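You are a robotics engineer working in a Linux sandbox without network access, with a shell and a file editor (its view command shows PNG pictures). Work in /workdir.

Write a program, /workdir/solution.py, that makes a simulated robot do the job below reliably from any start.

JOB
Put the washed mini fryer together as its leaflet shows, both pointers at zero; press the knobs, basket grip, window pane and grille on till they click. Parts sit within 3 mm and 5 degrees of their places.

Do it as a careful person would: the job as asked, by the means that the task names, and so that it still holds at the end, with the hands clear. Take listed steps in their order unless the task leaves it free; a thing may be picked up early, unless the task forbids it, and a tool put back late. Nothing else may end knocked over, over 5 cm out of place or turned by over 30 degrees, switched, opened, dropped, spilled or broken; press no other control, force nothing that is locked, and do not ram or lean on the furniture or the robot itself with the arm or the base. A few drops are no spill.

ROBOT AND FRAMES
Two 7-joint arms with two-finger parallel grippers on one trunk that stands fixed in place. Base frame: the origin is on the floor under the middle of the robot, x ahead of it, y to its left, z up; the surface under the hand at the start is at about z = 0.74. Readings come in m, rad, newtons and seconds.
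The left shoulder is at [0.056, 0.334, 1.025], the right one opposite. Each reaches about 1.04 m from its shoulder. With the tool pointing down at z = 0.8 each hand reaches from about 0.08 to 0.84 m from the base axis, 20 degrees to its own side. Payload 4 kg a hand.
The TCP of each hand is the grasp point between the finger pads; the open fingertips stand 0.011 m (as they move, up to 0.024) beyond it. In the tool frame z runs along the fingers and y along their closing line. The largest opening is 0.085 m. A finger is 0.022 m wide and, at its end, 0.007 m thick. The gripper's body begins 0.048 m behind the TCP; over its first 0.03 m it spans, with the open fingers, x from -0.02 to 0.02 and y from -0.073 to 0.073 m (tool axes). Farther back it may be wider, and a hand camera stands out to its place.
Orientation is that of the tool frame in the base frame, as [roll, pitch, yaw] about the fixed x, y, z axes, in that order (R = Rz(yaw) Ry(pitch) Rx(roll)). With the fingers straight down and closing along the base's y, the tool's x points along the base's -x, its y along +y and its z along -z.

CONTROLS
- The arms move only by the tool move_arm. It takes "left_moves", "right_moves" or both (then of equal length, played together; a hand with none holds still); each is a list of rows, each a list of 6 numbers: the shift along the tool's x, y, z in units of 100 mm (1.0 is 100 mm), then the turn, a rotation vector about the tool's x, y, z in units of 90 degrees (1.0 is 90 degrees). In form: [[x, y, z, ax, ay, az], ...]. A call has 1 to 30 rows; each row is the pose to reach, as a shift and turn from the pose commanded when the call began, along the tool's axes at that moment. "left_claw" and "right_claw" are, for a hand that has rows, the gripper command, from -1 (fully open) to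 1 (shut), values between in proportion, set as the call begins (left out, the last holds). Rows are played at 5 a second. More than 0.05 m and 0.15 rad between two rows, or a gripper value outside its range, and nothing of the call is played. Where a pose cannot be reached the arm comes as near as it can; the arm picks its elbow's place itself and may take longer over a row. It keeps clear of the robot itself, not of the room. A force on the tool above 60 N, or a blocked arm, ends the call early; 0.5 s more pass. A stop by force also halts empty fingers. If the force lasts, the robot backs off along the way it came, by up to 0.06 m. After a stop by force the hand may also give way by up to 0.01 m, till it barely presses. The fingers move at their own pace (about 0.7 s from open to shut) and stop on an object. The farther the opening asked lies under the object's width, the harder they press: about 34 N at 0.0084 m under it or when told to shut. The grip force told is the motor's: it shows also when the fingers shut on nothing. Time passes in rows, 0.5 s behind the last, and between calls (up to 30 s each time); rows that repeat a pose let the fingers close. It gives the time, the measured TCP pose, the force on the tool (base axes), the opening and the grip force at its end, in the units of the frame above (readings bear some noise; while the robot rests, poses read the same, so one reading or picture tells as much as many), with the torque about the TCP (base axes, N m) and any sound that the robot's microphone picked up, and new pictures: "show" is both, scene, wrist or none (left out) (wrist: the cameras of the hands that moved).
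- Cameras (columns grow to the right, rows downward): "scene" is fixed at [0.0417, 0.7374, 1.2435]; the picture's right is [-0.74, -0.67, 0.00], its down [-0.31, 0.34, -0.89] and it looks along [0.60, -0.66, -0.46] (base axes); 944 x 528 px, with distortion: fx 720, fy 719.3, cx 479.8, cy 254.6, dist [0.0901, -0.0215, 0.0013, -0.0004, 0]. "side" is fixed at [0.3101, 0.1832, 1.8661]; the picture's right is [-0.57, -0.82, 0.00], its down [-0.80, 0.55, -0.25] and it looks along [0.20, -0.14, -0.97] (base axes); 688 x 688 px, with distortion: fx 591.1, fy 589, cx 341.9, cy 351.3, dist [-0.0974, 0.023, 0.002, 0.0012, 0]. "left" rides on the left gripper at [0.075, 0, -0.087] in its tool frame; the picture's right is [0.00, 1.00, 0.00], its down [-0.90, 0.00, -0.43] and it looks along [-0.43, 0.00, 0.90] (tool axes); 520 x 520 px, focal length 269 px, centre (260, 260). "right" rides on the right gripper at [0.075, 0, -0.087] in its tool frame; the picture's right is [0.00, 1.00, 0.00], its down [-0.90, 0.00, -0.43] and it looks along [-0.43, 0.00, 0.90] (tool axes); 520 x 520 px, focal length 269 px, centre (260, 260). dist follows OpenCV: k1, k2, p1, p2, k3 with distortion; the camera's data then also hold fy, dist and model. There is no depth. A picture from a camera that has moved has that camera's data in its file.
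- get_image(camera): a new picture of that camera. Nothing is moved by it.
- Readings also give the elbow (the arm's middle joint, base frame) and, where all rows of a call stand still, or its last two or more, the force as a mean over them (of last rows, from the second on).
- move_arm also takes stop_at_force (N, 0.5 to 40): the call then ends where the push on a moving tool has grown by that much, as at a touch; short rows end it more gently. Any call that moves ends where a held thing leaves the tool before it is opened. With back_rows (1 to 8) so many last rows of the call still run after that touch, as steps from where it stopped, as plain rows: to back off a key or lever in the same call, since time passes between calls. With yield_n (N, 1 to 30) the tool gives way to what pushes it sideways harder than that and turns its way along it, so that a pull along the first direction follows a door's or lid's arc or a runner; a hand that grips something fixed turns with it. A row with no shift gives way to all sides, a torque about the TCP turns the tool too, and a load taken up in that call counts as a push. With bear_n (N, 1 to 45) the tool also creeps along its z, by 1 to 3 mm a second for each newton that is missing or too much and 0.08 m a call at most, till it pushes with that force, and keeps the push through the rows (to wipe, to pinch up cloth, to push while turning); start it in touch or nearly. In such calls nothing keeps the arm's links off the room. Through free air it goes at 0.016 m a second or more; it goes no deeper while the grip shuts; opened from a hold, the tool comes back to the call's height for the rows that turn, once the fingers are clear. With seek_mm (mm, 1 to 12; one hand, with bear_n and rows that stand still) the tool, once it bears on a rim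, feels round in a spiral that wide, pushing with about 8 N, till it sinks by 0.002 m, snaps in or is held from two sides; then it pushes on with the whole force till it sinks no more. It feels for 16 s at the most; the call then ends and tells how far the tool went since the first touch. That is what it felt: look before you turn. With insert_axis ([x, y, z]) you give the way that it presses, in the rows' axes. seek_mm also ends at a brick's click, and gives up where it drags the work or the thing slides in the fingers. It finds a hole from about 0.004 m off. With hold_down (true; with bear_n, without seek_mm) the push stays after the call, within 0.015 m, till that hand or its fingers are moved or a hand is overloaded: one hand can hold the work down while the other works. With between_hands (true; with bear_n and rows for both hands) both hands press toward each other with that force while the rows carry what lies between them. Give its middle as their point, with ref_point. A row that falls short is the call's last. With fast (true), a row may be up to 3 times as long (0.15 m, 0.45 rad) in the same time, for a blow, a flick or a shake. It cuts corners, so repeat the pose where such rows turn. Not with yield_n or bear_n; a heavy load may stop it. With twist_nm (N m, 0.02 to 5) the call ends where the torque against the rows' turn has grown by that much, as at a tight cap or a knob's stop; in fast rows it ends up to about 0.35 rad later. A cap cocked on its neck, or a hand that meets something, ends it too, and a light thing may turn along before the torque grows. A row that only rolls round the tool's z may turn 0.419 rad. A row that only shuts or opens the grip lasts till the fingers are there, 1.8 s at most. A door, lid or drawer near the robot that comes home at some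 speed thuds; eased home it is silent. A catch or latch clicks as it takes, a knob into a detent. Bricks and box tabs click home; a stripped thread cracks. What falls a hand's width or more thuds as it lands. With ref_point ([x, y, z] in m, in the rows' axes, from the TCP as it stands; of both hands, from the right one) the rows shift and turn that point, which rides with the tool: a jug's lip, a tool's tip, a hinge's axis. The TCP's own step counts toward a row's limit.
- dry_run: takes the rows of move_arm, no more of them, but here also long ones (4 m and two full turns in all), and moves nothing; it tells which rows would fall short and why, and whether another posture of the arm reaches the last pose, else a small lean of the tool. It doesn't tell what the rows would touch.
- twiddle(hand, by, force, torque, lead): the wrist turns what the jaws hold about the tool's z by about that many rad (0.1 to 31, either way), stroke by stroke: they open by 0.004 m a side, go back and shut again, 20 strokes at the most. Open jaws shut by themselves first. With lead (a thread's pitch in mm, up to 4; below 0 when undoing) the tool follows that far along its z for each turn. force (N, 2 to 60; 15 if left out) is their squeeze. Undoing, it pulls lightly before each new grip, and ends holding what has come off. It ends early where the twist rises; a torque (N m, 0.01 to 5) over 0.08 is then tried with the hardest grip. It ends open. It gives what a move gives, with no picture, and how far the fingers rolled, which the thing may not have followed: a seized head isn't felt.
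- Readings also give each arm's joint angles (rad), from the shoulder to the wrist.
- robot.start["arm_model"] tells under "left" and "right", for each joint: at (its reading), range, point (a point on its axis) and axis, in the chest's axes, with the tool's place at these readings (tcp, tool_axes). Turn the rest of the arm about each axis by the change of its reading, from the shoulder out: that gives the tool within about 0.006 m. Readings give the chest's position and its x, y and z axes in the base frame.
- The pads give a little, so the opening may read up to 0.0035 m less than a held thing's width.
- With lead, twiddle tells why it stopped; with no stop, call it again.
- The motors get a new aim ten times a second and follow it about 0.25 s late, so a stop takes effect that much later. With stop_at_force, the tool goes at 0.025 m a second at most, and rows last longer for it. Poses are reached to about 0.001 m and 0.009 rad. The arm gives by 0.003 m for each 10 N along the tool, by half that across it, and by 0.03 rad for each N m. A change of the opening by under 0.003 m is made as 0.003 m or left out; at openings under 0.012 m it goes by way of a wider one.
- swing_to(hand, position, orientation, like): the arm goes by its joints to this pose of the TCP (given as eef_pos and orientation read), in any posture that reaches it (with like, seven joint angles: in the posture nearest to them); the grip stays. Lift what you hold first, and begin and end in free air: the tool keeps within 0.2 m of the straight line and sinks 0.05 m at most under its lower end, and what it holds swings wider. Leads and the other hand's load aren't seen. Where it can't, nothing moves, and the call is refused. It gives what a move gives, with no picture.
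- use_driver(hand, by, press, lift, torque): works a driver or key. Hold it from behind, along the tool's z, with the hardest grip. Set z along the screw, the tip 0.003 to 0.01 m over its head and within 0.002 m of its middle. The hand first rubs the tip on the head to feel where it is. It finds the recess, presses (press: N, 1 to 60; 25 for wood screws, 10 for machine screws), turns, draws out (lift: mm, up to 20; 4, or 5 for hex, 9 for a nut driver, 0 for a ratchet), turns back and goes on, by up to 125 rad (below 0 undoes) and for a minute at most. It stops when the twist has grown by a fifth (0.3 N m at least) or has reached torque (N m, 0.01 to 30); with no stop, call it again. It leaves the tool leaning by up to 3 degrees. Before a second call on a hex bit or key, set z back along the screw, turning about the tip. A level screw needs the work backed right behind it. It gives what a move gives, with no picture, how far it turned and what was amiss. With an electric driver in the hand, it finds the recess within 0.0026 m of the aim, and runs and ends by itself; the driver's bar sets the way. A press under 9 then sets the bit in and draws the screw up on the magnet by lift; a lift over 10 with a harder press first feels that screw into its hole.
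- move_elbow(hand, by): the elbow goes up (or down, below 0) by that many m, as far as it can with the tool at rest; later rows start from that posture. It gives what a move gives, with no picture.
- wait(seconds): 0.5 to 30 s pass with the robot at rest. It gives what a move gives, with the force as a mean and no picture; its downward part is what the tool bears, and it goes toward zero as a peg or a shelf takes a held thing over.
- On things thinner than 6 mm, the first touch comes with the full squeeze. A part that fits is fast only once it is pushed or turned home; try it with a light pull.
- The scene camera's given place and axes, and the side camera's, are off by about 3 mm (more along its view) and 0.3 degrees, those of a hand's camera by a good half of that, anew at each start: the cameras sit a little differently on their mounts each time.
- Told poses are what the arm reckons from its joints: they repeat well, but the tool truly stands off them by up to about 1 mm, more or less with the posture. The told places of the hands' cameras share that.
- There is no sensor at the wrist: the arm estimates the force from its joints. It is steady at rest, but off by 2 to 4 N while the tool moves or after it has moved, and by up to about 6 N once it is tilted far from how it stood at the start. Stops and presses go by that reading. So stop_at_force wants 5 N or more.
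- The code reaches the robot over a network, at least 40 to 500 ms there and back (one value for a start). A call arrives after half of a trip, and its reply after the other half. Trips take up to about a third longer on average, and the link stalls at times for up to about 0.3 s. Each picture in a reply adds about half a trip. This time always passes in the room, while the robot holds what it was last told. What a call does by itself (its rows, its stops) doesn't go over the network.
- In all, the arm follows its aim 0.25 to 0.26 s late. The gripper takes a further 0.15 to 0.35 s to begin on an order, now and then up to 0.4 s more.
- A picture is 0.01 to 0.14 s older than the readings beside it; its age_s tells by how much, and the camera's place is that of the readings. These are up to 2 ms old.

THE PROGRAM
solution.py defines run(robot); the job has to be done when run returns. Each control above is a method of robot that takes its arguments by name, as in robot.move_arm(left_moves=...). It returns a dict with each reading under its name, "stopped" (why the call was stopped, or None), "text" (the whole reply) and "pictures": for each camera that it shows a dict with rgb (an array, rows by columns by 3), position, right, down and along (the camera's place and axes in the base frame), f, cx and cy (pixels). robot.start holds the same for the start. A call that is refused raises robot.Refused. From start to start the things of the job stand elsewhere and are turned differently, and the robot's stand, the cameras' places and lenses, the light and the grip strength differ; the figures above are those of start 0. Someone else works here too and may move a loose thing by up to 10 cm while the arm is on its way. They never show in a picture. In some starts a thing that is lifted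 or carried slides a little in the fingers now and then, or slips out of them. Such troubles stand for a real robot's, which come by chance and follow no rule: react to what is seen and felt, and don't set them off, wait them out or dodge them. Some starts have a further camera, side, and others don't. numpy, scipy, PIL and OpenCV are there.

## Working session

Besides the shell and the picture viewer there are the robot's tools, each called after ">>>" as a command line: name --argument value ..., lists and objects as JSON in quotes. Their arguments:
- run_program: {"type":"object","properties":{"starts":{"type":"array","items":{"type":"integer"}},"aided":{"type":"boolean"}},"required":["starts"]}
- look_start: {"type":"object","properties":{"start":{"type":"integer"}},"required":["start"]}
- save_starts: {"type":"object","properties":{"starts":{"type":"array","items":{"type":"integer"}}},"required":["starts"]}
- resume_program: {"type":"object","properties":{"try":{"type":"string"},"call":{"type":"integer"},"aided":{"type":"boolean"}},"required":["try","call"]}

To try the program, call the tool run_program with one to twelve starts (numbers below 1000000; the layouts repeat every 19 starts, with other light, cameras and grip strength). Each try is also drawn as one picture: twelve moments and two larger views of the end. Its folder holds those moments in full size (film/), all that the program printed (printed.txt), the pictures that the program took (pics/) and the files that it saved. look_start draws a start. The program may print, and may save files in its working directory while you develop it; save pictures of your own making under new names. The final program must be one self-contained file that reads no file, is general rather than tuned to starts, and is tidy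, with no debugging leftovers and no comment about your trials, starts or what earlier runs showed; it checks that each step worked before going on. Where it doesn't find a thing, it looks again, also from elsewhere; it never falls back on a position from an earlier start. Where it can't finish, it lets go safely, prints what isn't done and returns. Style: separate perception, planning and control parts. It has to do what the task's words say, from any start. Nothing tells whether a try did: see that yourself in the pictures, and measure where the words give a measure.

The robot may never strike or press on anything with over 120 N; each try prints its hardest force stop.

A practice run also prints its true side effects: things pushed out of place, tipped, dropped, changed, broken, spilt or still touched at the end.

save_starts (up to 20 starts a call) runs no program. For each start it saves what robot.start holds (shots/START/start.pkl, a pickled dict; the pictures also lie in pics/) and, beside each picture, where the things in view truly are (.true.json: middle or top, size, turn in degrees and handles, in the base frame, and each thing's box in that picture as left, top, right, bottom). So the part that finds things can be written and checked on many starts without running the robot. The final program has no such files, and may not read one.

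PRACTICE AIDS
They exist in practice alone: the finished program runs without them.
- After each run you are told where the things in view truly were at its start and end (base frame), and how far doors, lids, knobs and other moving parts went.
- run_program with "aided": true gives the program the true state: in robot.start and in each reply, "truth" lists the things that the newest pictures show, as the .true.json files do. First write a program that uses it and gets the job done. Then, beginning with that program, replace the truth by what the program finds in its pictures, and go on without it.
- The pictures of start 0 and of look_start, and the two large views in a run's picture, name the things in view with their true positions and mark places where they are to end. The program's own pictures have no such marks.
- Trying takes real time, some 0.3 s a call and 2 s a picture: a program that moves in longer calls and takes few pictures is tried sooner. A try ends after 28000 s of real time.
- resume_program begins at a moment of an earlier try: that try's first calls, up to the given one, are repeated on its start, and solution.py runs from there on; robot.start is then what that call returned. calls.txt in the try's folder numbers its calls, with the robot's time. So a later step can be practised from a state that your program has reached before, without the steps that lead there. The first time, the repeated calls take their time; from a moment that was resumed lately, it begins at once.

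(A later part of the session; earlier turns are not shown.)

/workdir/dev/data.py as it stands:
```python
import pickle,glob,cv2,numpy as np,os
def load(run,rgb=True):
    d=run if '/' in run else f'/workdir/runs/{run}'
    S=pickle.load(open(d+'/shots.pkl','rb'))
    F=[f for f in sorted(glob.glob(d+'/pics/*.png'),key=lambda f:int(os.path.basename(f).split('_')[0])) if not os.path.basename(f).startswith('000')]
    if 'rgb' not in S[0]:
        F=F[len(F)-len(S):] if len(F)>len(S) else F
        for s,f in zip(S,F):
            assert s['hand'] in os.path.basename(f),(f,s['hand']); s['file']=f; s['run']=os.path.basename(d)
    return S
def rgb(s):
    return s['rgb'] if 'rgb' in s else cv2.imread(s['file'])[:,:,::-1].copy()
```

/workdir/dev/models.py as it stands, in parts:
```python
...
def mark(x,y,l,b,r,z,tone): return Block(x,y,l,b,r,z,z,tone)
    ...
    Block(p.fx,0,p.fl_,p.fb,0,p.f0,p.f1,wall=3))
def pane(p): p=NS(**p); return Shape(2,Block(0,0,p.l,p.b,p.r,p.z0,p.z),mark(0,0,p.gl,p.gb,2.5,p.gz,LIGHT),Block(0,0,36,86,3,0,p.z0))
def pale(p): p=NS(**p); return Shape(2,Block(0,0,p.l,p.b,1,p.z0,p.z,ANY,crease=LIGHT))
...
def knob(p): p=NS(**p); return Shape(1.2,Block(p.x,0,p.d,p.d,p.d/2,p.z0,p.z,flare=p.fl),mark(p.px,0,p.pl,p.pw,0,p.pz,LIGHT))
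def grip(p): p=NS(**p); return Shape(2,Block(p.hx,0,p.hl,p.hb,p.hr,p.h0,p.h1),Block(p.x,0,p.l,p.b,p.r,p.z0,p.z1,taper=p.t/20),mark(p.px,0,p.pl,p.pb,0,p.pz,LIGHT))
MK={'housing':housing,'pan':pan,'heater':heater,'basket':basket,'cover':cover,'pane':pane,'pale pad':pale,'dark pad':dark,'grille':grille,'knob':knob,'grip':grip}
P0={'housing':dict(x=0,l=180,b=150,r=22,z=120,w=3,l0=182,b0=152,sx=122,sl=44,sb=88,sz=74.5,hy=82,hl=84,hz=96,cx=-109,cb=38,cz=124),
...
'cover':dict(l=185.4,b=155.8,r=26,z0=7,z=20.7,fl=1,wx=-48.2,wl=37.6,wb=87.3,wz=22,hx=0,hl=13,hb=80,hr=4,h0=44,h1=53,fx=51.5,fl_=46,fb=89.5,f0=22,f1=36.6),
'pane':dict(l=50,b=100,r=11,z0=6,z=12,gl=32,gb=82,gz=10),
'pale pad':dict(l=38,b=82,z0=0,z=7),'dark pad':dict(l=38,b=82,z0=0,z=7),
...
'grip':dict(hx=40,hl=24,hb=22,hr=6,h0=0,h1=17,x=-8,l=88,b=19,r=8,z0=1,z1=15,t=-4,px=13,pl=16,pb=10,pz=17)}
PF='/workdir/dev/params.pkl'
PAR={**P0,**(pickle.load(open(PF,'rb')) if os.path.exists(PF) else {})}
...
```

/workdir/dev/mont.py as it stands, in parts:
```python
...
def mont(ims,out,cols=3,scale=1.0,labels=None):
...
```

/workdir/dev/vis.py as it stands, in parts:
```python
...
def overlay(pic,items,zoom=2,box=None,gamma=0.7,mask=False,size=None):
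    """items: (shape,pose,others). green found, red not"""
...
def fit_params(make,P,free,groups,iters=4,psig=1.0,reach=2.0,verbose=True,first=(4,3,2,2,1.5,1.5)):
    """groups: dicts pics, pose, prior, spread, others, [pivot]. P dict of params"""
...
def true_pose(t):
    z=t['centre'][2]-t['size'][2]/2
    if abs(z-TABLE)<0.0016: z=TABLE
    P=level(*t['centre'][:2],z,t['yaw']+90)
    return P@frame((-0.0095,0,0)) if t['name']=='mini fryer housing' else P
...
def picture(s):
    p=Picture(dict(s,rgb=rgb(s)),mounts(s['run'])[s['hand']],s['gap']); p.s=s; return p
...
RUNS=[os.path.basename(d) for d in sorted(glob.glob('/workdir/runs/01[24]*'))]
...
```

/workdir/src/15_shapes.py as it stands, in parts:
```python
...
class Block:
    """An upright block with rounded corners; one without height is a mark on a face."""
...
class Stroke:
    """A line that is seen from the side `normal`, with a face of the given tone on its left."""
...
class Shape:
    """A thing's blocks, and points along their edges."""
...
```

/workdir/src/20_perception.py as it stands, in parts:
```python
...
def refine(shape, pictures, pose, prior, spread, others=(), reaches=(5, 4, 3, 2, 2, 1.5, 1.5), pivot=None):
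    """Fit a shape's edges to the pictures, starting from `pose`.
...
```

View /workdir/v/m_knob.png

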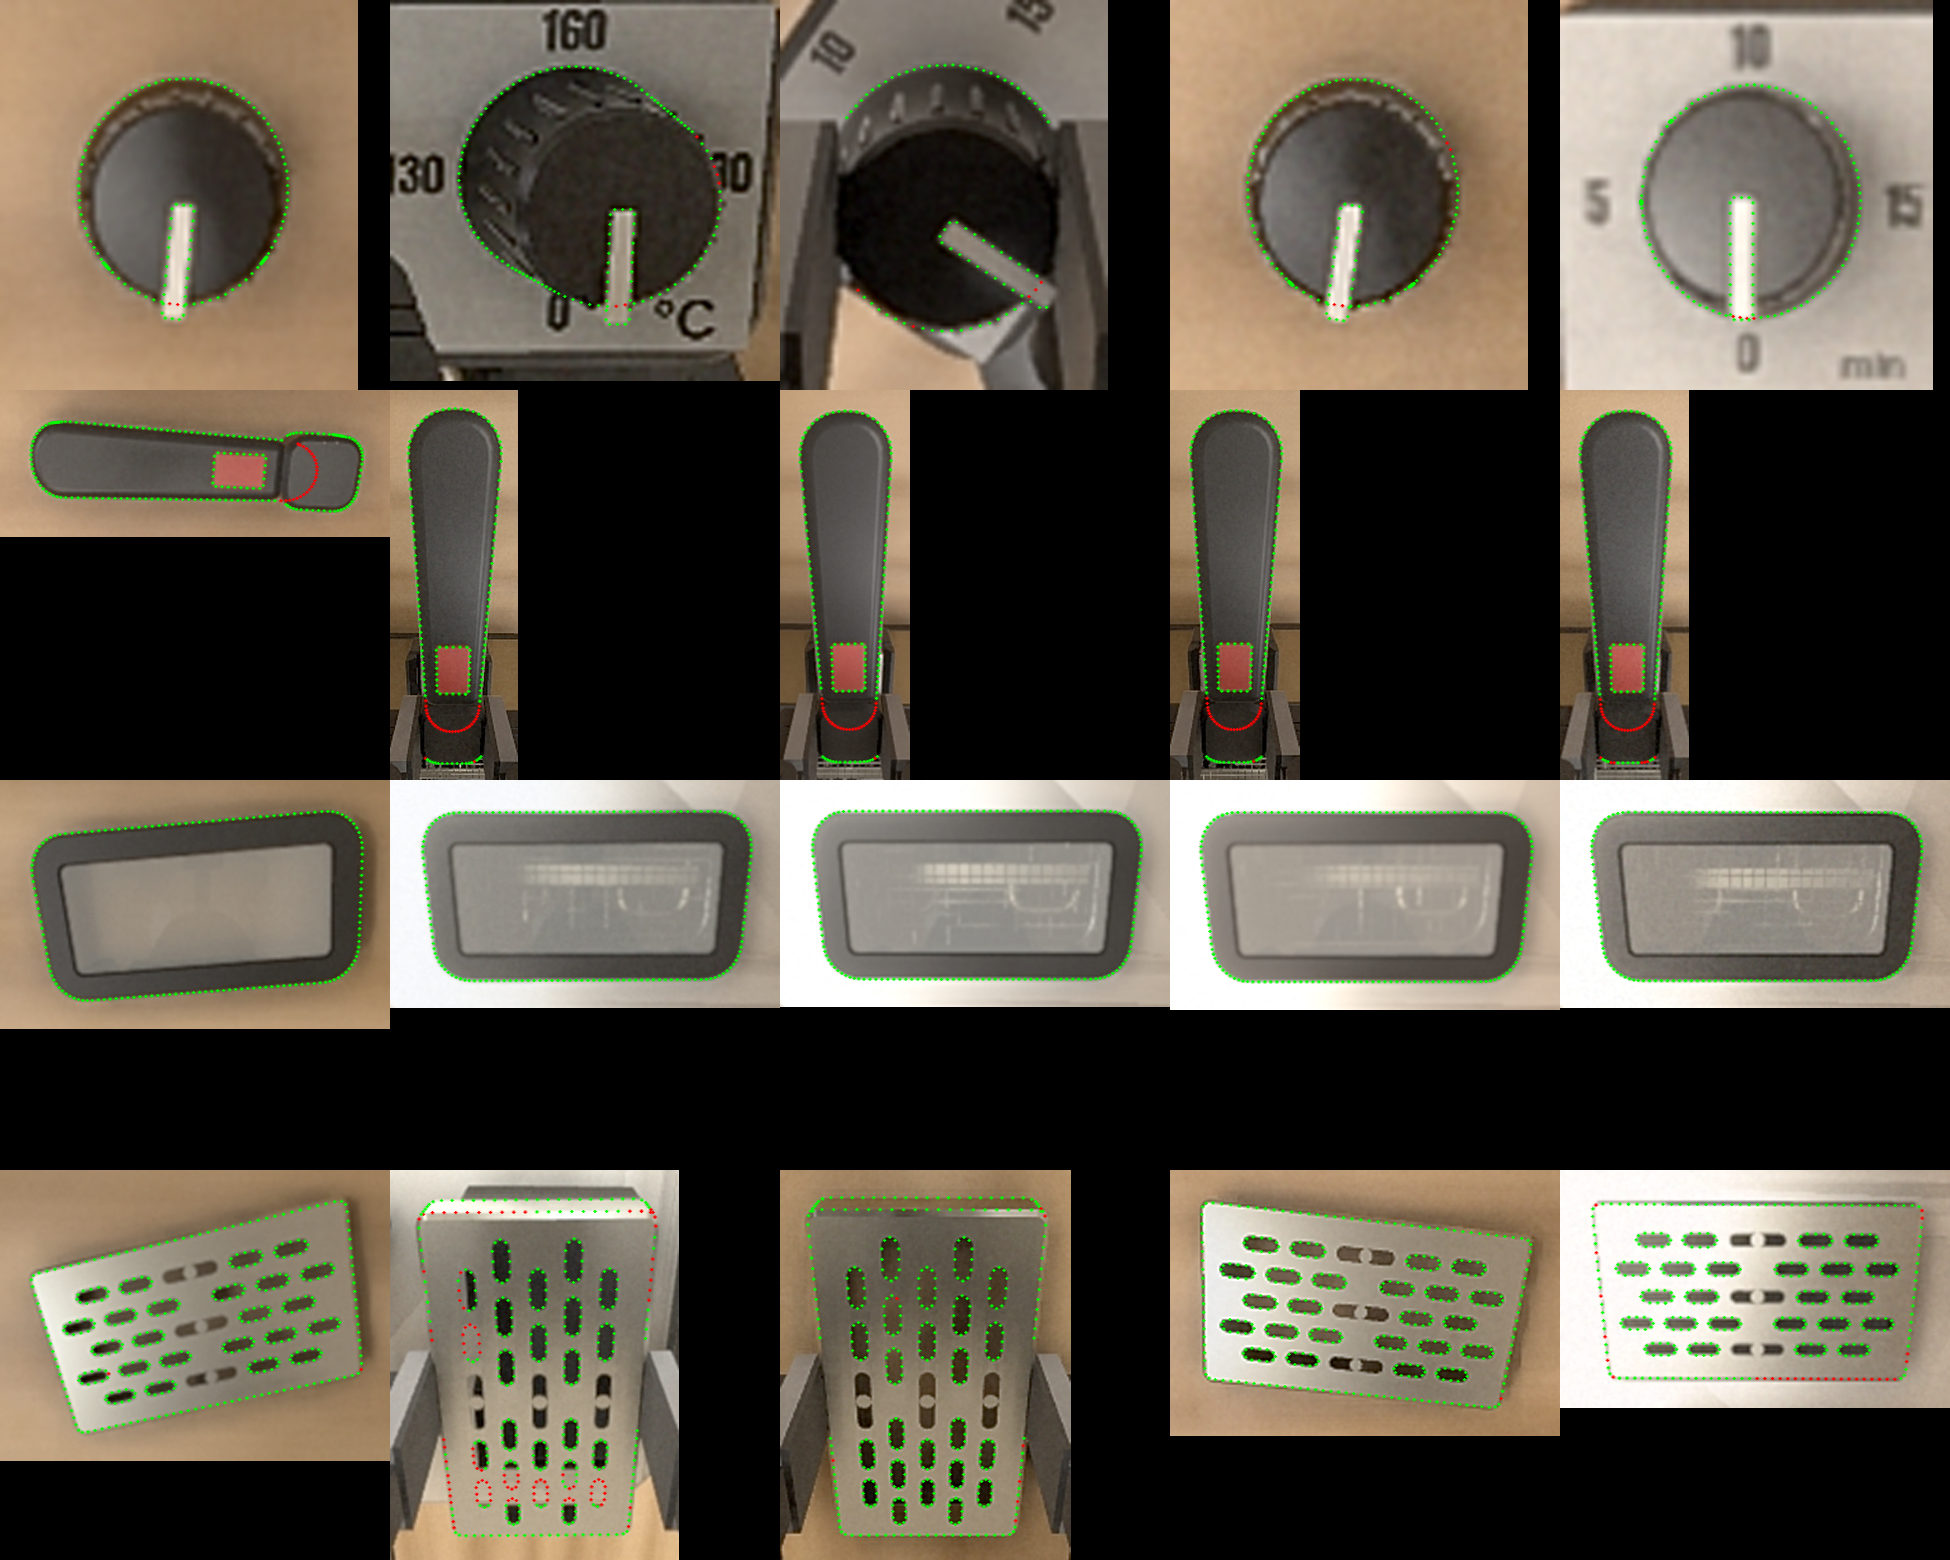

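View /workdir/v/m_housing.png

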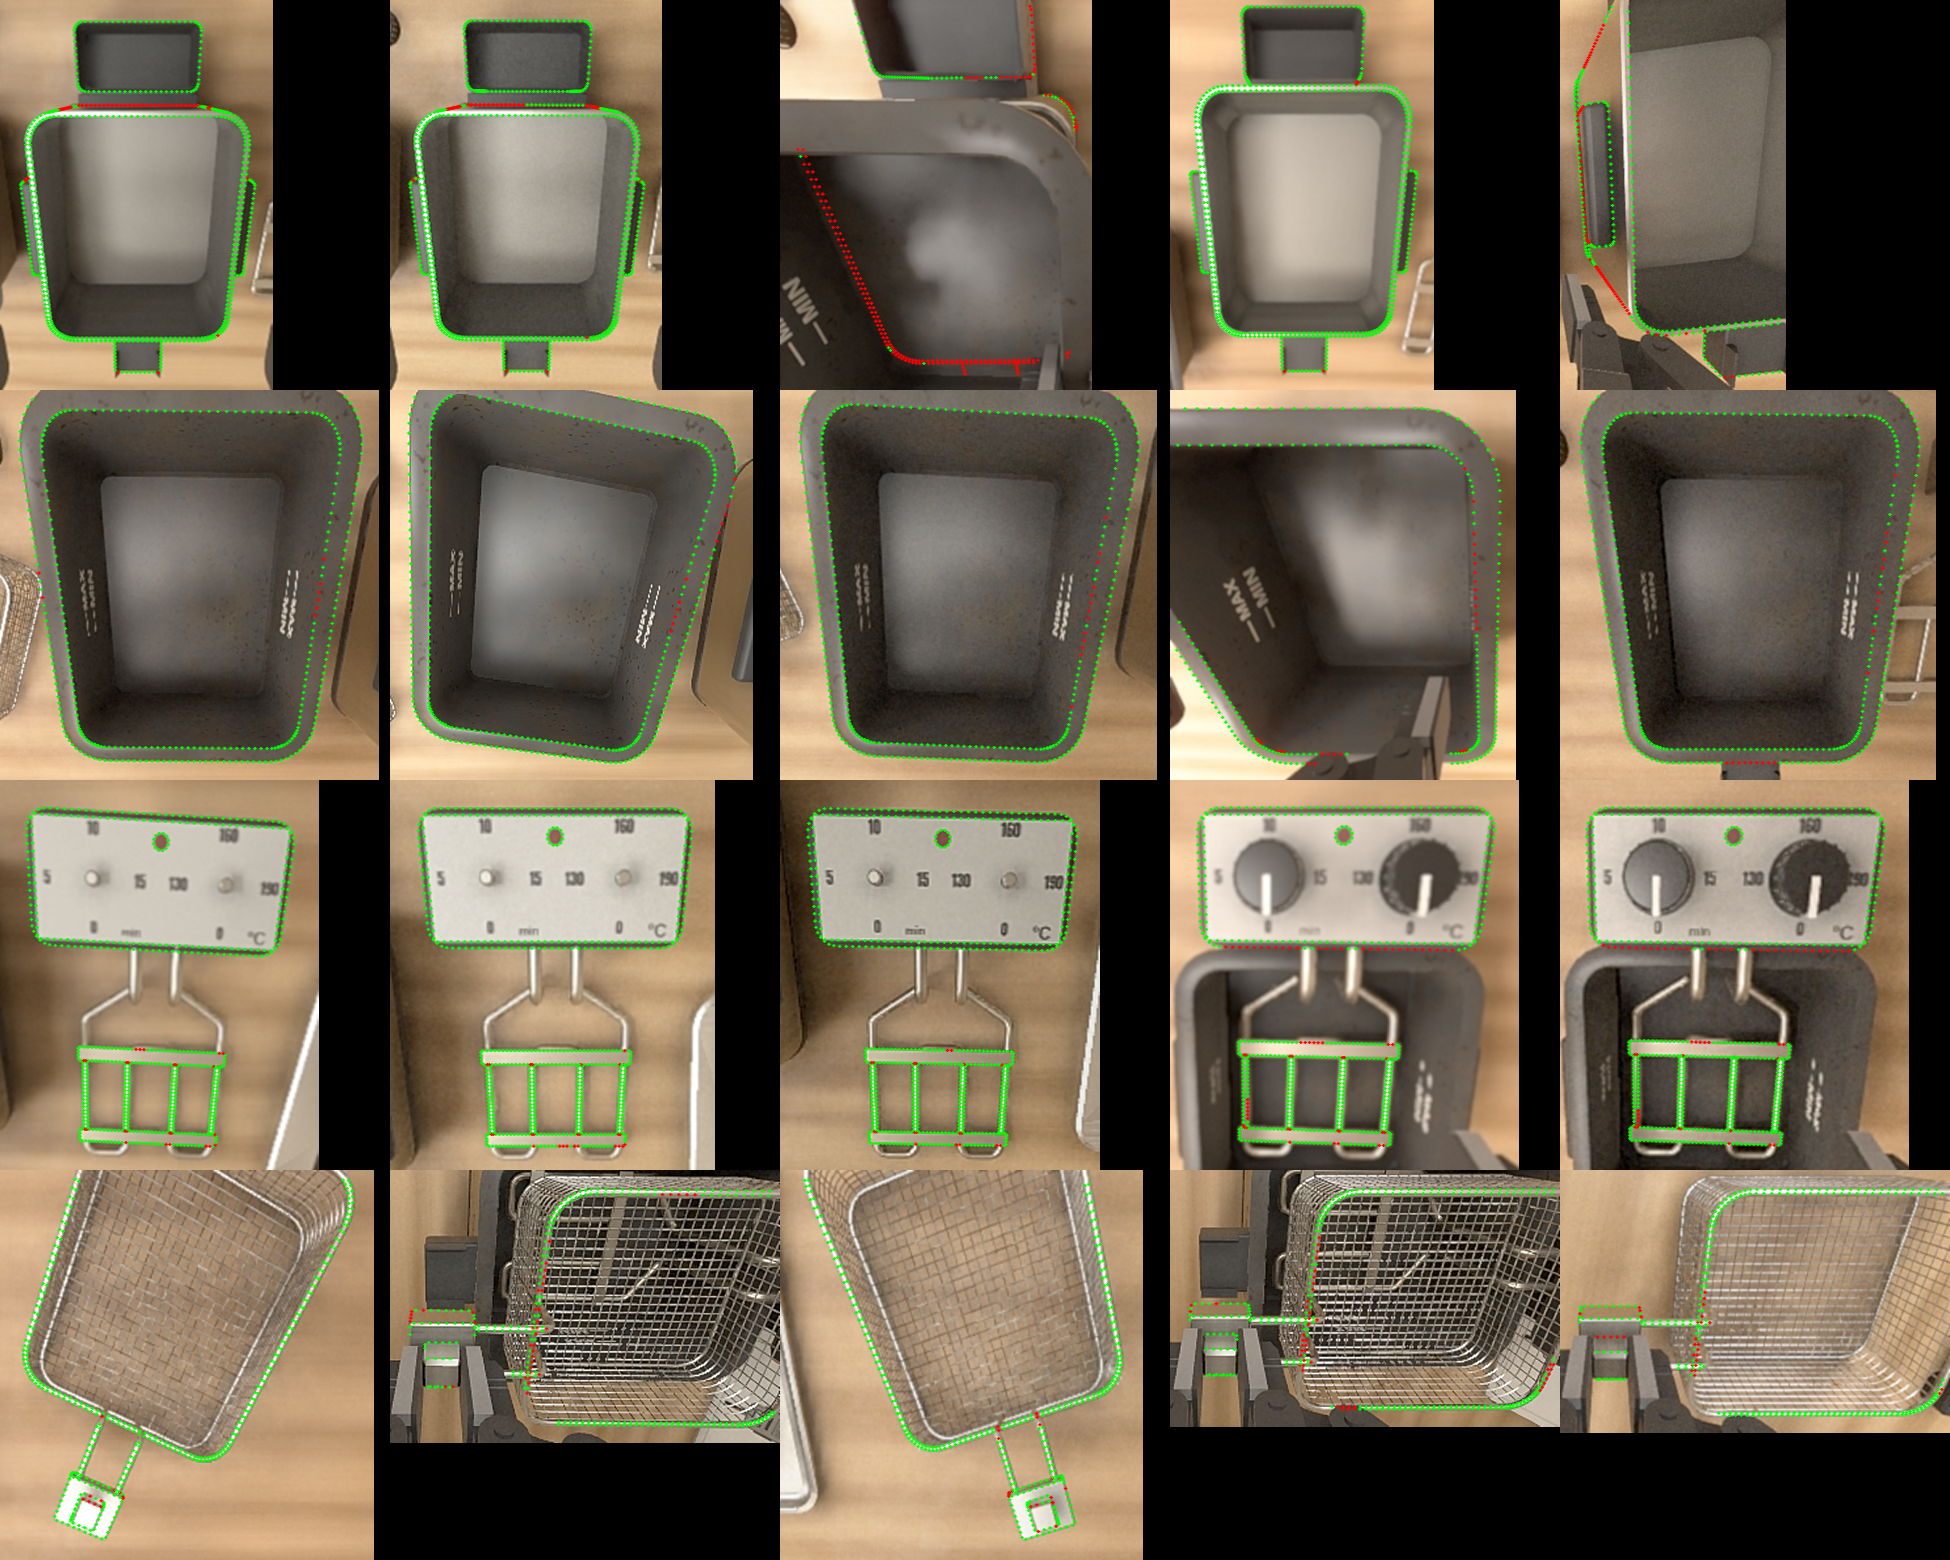

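View /workdir/start0/pics/000_side.png

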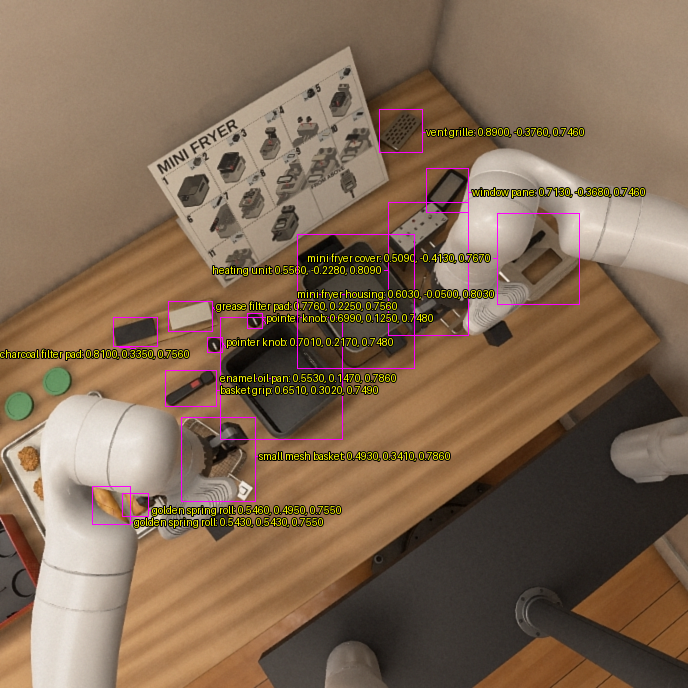

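```bash
cd /workdir/dev && python - <<'E'
import pickle,re
P=pickle.load(open('params.pkl','rb')); print(list(P))
P.pop('pane',None); pickle.dump(P,open('params.pkl','wb'))
s=open('models.py').read()
s=s.replace("Block(0,0,p.l,p.b,p.r,p.z0,p.z),mark(0,0,p.gl,p.gb,2.5,p.gz,LIGHT),Block(0,0,36,86,3,0,p.z0))","Block(0,0,p.l,p.b,p.r,p.z0,p.z,wall=p.w,hole=LIGHT))")
s=s.replace("'pane':dict(l=50,b=100,r=11,z0=6,z=12,gl=32,gb=82,gz=10)","'pane':dict(l=49.4,b=99.4,r=11.1,z0=4,z=11.9,w=8.5)")
s=s.replace("mark(p.px,0,p.pl,p.pb,0,p.pz,LIGHT))\nMK","mark(p.px,0,p.pl,p.pb,0,p.pz,LIGHT),Block(34,0,13,19,3,3,19,None))\nMK")
open('models.py','w').write(s)
E
time python models.py cover pane "pale pad" "dark pad" 2>&1 | tail -30
```

```text
['housing', 'knob', 'pan', 'grip', 'pane', 'heater', 'grille', 'basket']
## cover 79
0 support 0.723 min 0.47 maxstep 2.14
5 support 0.827 min 0.67 maxstep 1.01
{'l': 185.81, 'b': 156.08, 'r': 25.27, 'z0': 4.03, 'z': 19.94, 'fl': -0.84, 'wx': -47.97, 'wl': 37.5, 'wb': 87.44, 'wz': 21.3, 'hx': 0.03, 'hl': 12.99, 'hb': 82.16, 'hr': 2.54, 'h0': 46.11, 'h1': 50.94, 'fx': 51.88, 'fl_': 45.39, 'fb': 89.51, 'f0': 21.73, 'f1': 36.15}
drift mean [ 0.04  0.06  0.05  0.03 -0.01  0.06] sd [0.71 0.79 0.34 0.11 0.14 0.25]
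## pane 45
0 support 0.902 min 0.69 maxstep 1.31
5 support 0.946 min 0.81 maxstep 0.00
{'l': 49.75, 'b': 99.8, 'r': 11.43, 'z0': 4.86, 'z': 11.04, 'w': 8.9}
drift mean [ 0.    0.08 -0.04 -0.07  0.01 -0.02] sd [0.79 0.51 0.33 0.09 0.02 0.31]
## pale pad 40
0 support 0.885 min 0.61 maxstep 1.36
5 support 0.926 min 0.66 maxstep 0.00
{'l': 37.91, 'b': 81.74, 'z0': 1.16, 'z': 6.46}
drift mean [-0.12  0.17 -0.05 -0.02  0.   -0.01] sd [0.56 0.57 0.42 0.04 0.03 0.19]
## dark pad 41
0 support 0.838 min 0.35 maxstep 1.59
5 support 0.874 min 0.36 maxstep 0.00
{'l': 37.56, 'b': 81.65, 'z0': 1.41, 'z': 6.3}
drift mean [ 0.14 -0.2  -0.03 -0.02  0.   -0.04] sd [0.56 0.58 0.53 0.05 0.02 0.19]
real	0m28.576s
user	0m27.783s
sys	0m0.812s
```

View /workdir/v/m_cover.png

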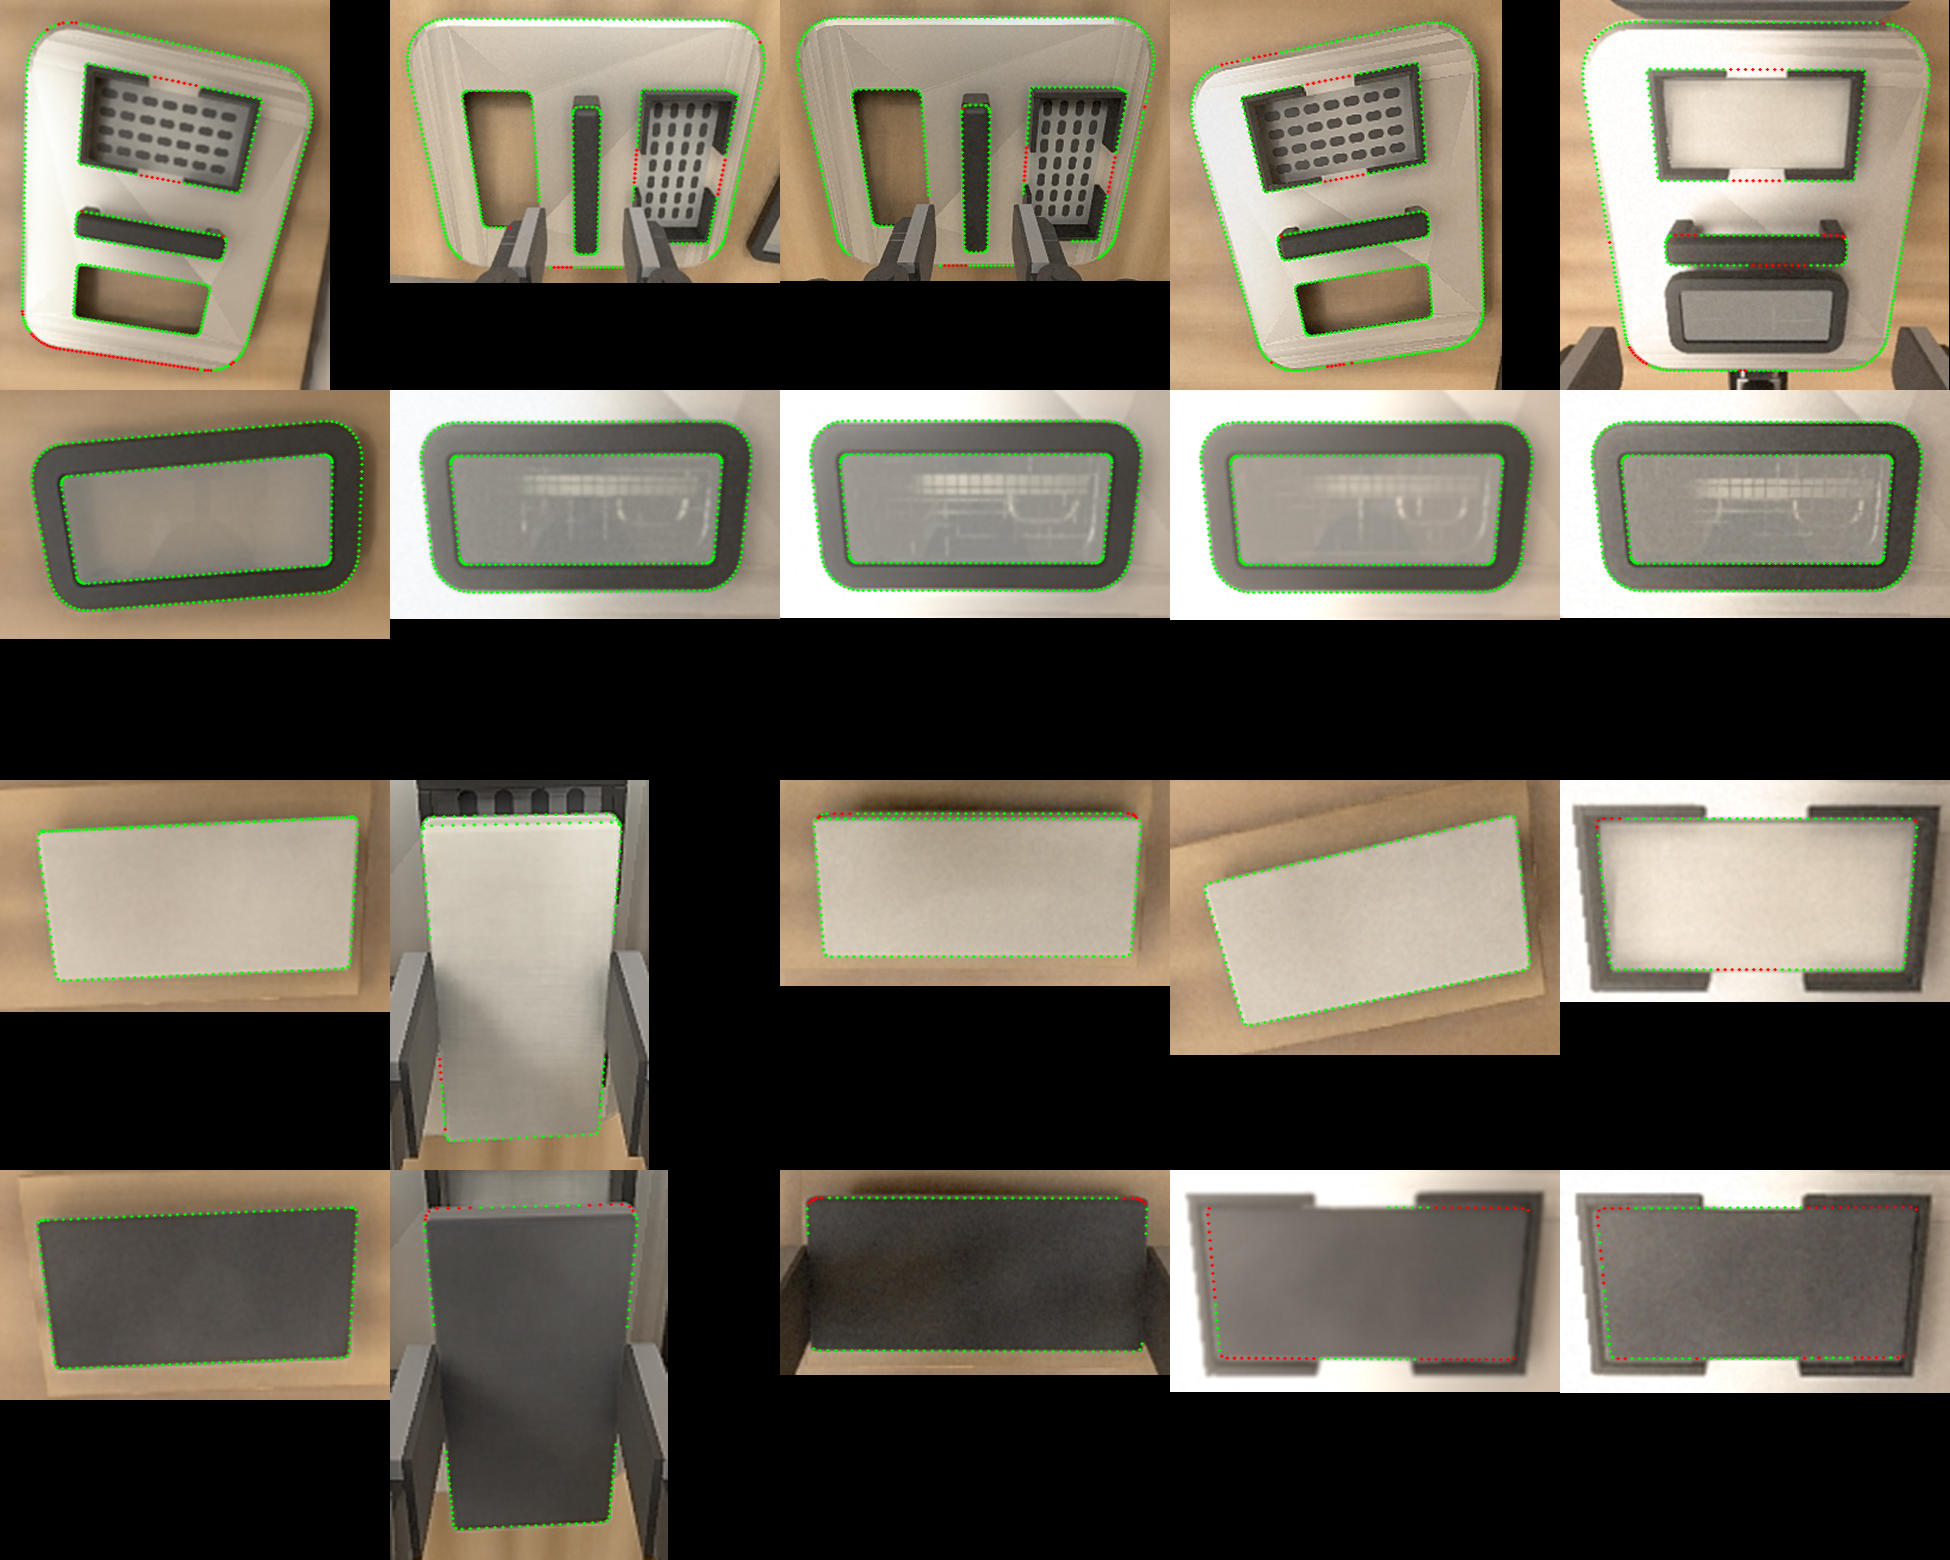

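```bash
cd /workdir/dev && cat > q1.py <<'E'
from vis import *
S=load('014_start24'); ims=[]
for s in S[:8]:
    print(s['n'],s['hand'],s['why'],np.round(s['position'],3),np.round(s['along'],2))
for s in S[2:8]:
    p=picture(s); ims.append(overlay(p,[],zoom=1,box=(0,0,520,520),gamma=0.9,mask=True))
mont(ims,'/workdir/v/a.png',3)
print([ (t['centre'],t['size'],t['yaw']) for s in S[:8] for t in s['truth'] if 'leaf' in t['name']][:1])
E
python q1.py; grep -i leaflet /workdir/runs/014_start24/*.txt | head -3; ls /workdir/runs/014_start24; ls /workdir/shots/3 /workdir/shots/3/pics
```

```text
3 left prepare [0.505 0.35  1.127] [-0.43  0.   -0.9 ]
4 right prepare [ 0.505 -0.35   1.127] [-0.43  0.   -0.9 ]
6 left look_at<survey [0.554 0.25  1.118] [-0.43  0.   -0.9 ]
8 left look_at<survey [0.741 0.267 1.121] [-0.3  -0.01 -0.95]
11 right look_at<survey [ 0.693 -0.05   1.119] [-0.43  0.   -0.9 ]
13 right look_at<survey [ 0.763 -0.33   1.12 ] [-0.3  -0.   -0.95]
15 right look_at<survey [ 0.574 -0.32   1.119] [-0.43  0.   -0.9 ]
17 right look_at<locate [ 0.625 -0.049  1.163] [-0.43 -0.01 -0.9 ]
[([0.902, -0.05, 0.873], [0.42, 0.193, 0.265], -90.0)]
calls.txt
film
film.png
log.txt
pics
printed.txt
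shots.pkl
solution.py
/workdir/shots/3:
pics
start.pkl

/workdir/shots/3/pics:
000_left.json
000_left.png
000_left.true.json
000_right.json
000_right.png
000_right.true.json
000_scene.json
000_scene.png
000_scene.true.json
000_side.json
000_side.png
000_side.true.json
```

View /workdir/v/a.png

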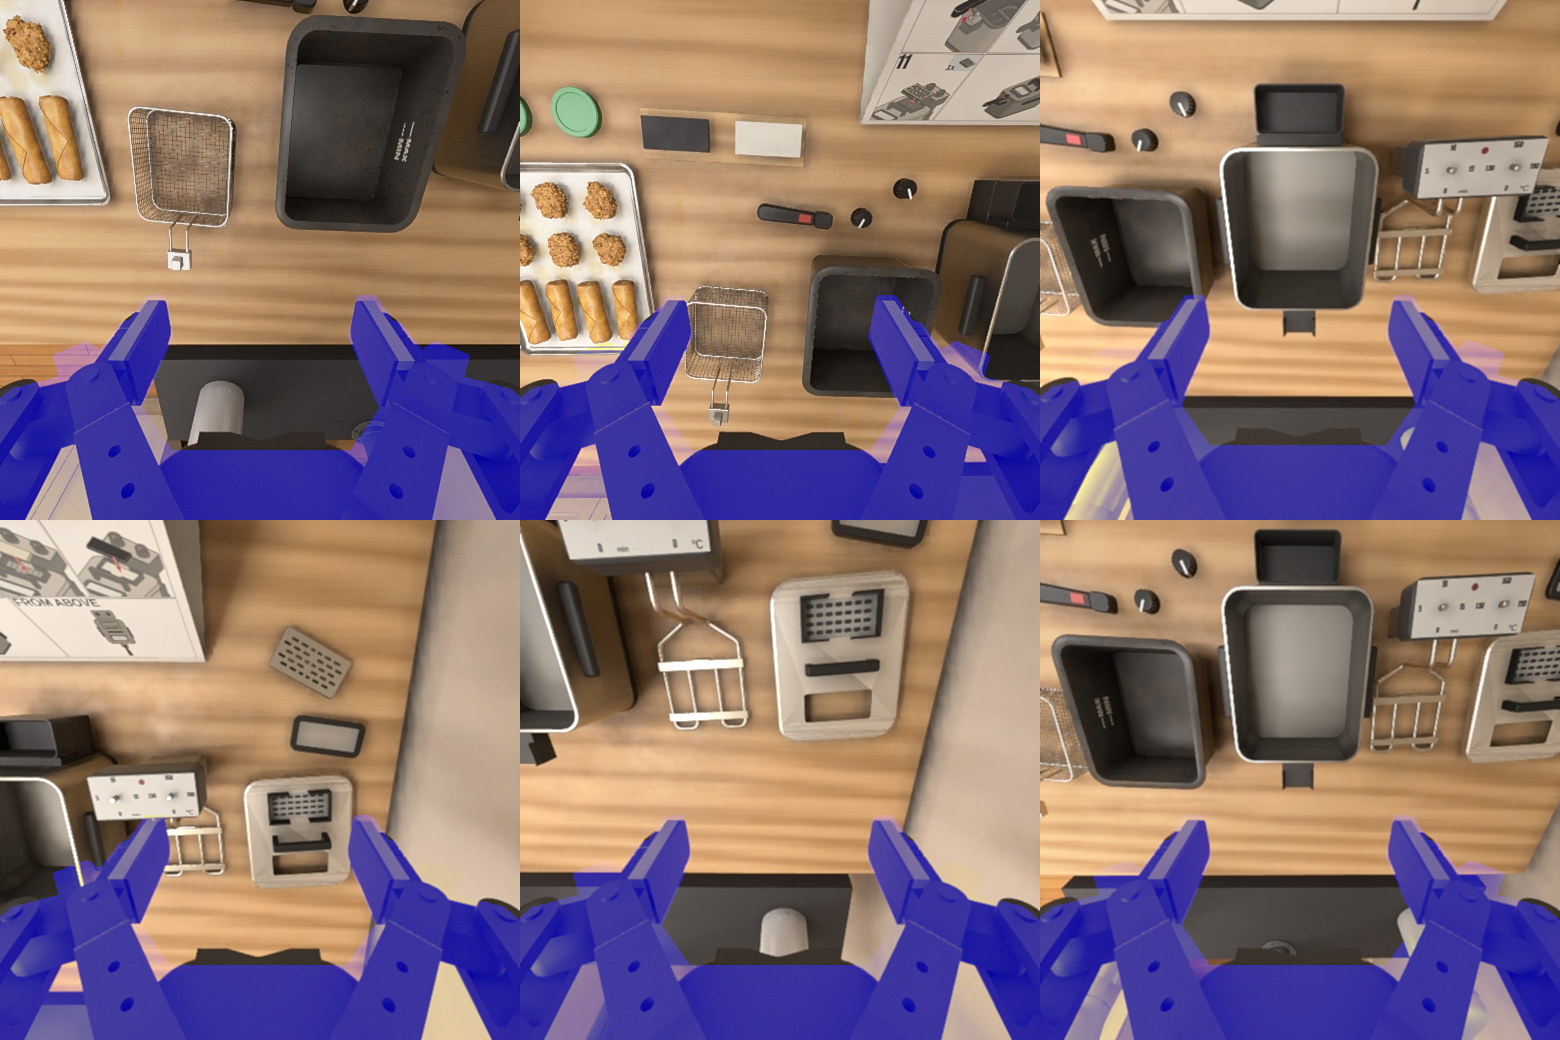

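```bash
cd /workdir && cat > dev/q2.py <<'E'
from vis import *
def leaflet(p):
    n=(-p['h'],0,p['xt']-p['x0']); n=tuple(np.array(n)/np.linalg.norm(n))
    return Shape(6,Stroke(((p['xt'],p['b'],p['h']),(p['x0'],p['b'],p['z0']),(p['x0'],-p['b'],p['z0']),(p['xt'],-p['b'],p['h'])),n,LIGHT))
P=dict(x0=-96.5,xt=60,h=265,b=210,z0=0); G=[]
for r in RUNS[4:12]:
    S=load(r)[2:7]; t=[t for s in S for t in s['truth'] if 'leaf' in t['name']]
    if not t: continue
    T=true_pose(t[0]); G.append(dict(pics=[picture(s) for s in S],pose=T,prior=T,spread=(.5,.5,.3,.1,.1,.5)))
print(len(G))
for xt in range(40,100,6):
    print(xt,[round(refine(leaflet({**P,'xt':xt}),g['pics'],g['pose'],g['prior'],g['spread']).support,2) for g in G])
P['xt']=88
P=fit_params(leaflet,P,['x0','xt','b','z0'],G,6,psig=5,reach=3)
g=G[0]
mont([overlay(p,[(leaflet(P),g['pose'],())],zoom=1.2,box=(0,0,520,220)) for p in g['pics'][1:4]],'/workdir/v/a.png',3)
E
python dev/q2.py
```

```text
8
40 [np.float64(0.86), np.float64(0.82), np.float64(0.64), np.float64(0.82), np.float64(0.87), np.float64(0.67), np.float64(0.86), np.float64(0.86)]
46 [np.float64(0.89), np.float64(0.82), np.float64(0.68), np.float64(0.86), np.float64(0.9), np.float64(0.71), np.float64(0.89), np.float64(0.89)]
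52 [np.float64(0.91), np.float64(0.83), np.float64(0.68), np.float64(0.86), np.float64(0.9), np.float64(0.76), np.float64(0.89), np.float64(0.92)]
58 [np.float64(0.88), np.float64(0.89), np.float64(0.64), np.float64(0.81), np.float64(0.86), np.float64(0.75), np.float64(0.84), np.float64(0.9)]
64 [np.float64(0.81), np.float64(0.9), np.float64(0.61), np.float64(0.78), np.float64(0.83), np.float64(0.68), np.float64(0.84), np.float64(0.83)]
70 [np.float64(0.77), np.float64(0.88), np.float64(0.56), np.float64(0.76), np.float64(0.81), np.float64(0.65), np.float64(0.82), np.float64(0.79)]
76 [np.float64(0.76), np.float64(0.85), np.float64(0.53), np.float64(0.74), np.float64(0.79), np.float64(0.64), np.float64(0.79), np.float64(0.78)]
82 [np.float64(0.75), np.float64(0.84), np.float64(0.51), np.float64(0.72), np.float64(0.78), np.float64(0.62), np.float64(0.77), np.float64(0.78)]
88 [np.float64(0.75), np.float64(0.83), np.float64(0.5), np.float64(0.72), np.float64(0.77), np.float64(0.62), np.float64(0.77), np.float64(0.78)]
94 [np.float64(0.75), np.float64(0.82), np.float64(0.49), np.float64(0.71), np.float64(0.77), np.float64(0.61), np.float64(0.76), np.float64(0.77)]
0 support 0.718 min 0.51 maxstep 15.69
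5 support 0.882 min 0.79 maxstep 0.01
{'x0': -96.58, 'xt': 60.89, 'h': 265.0, 'b': 209.98, 'z0': 4.26}
drift mean [-0.08  0.07  0.01 -0.02 -0.02  0.04] sd [0.54 0.35 0.13 0.03 0.03 0.22]
```

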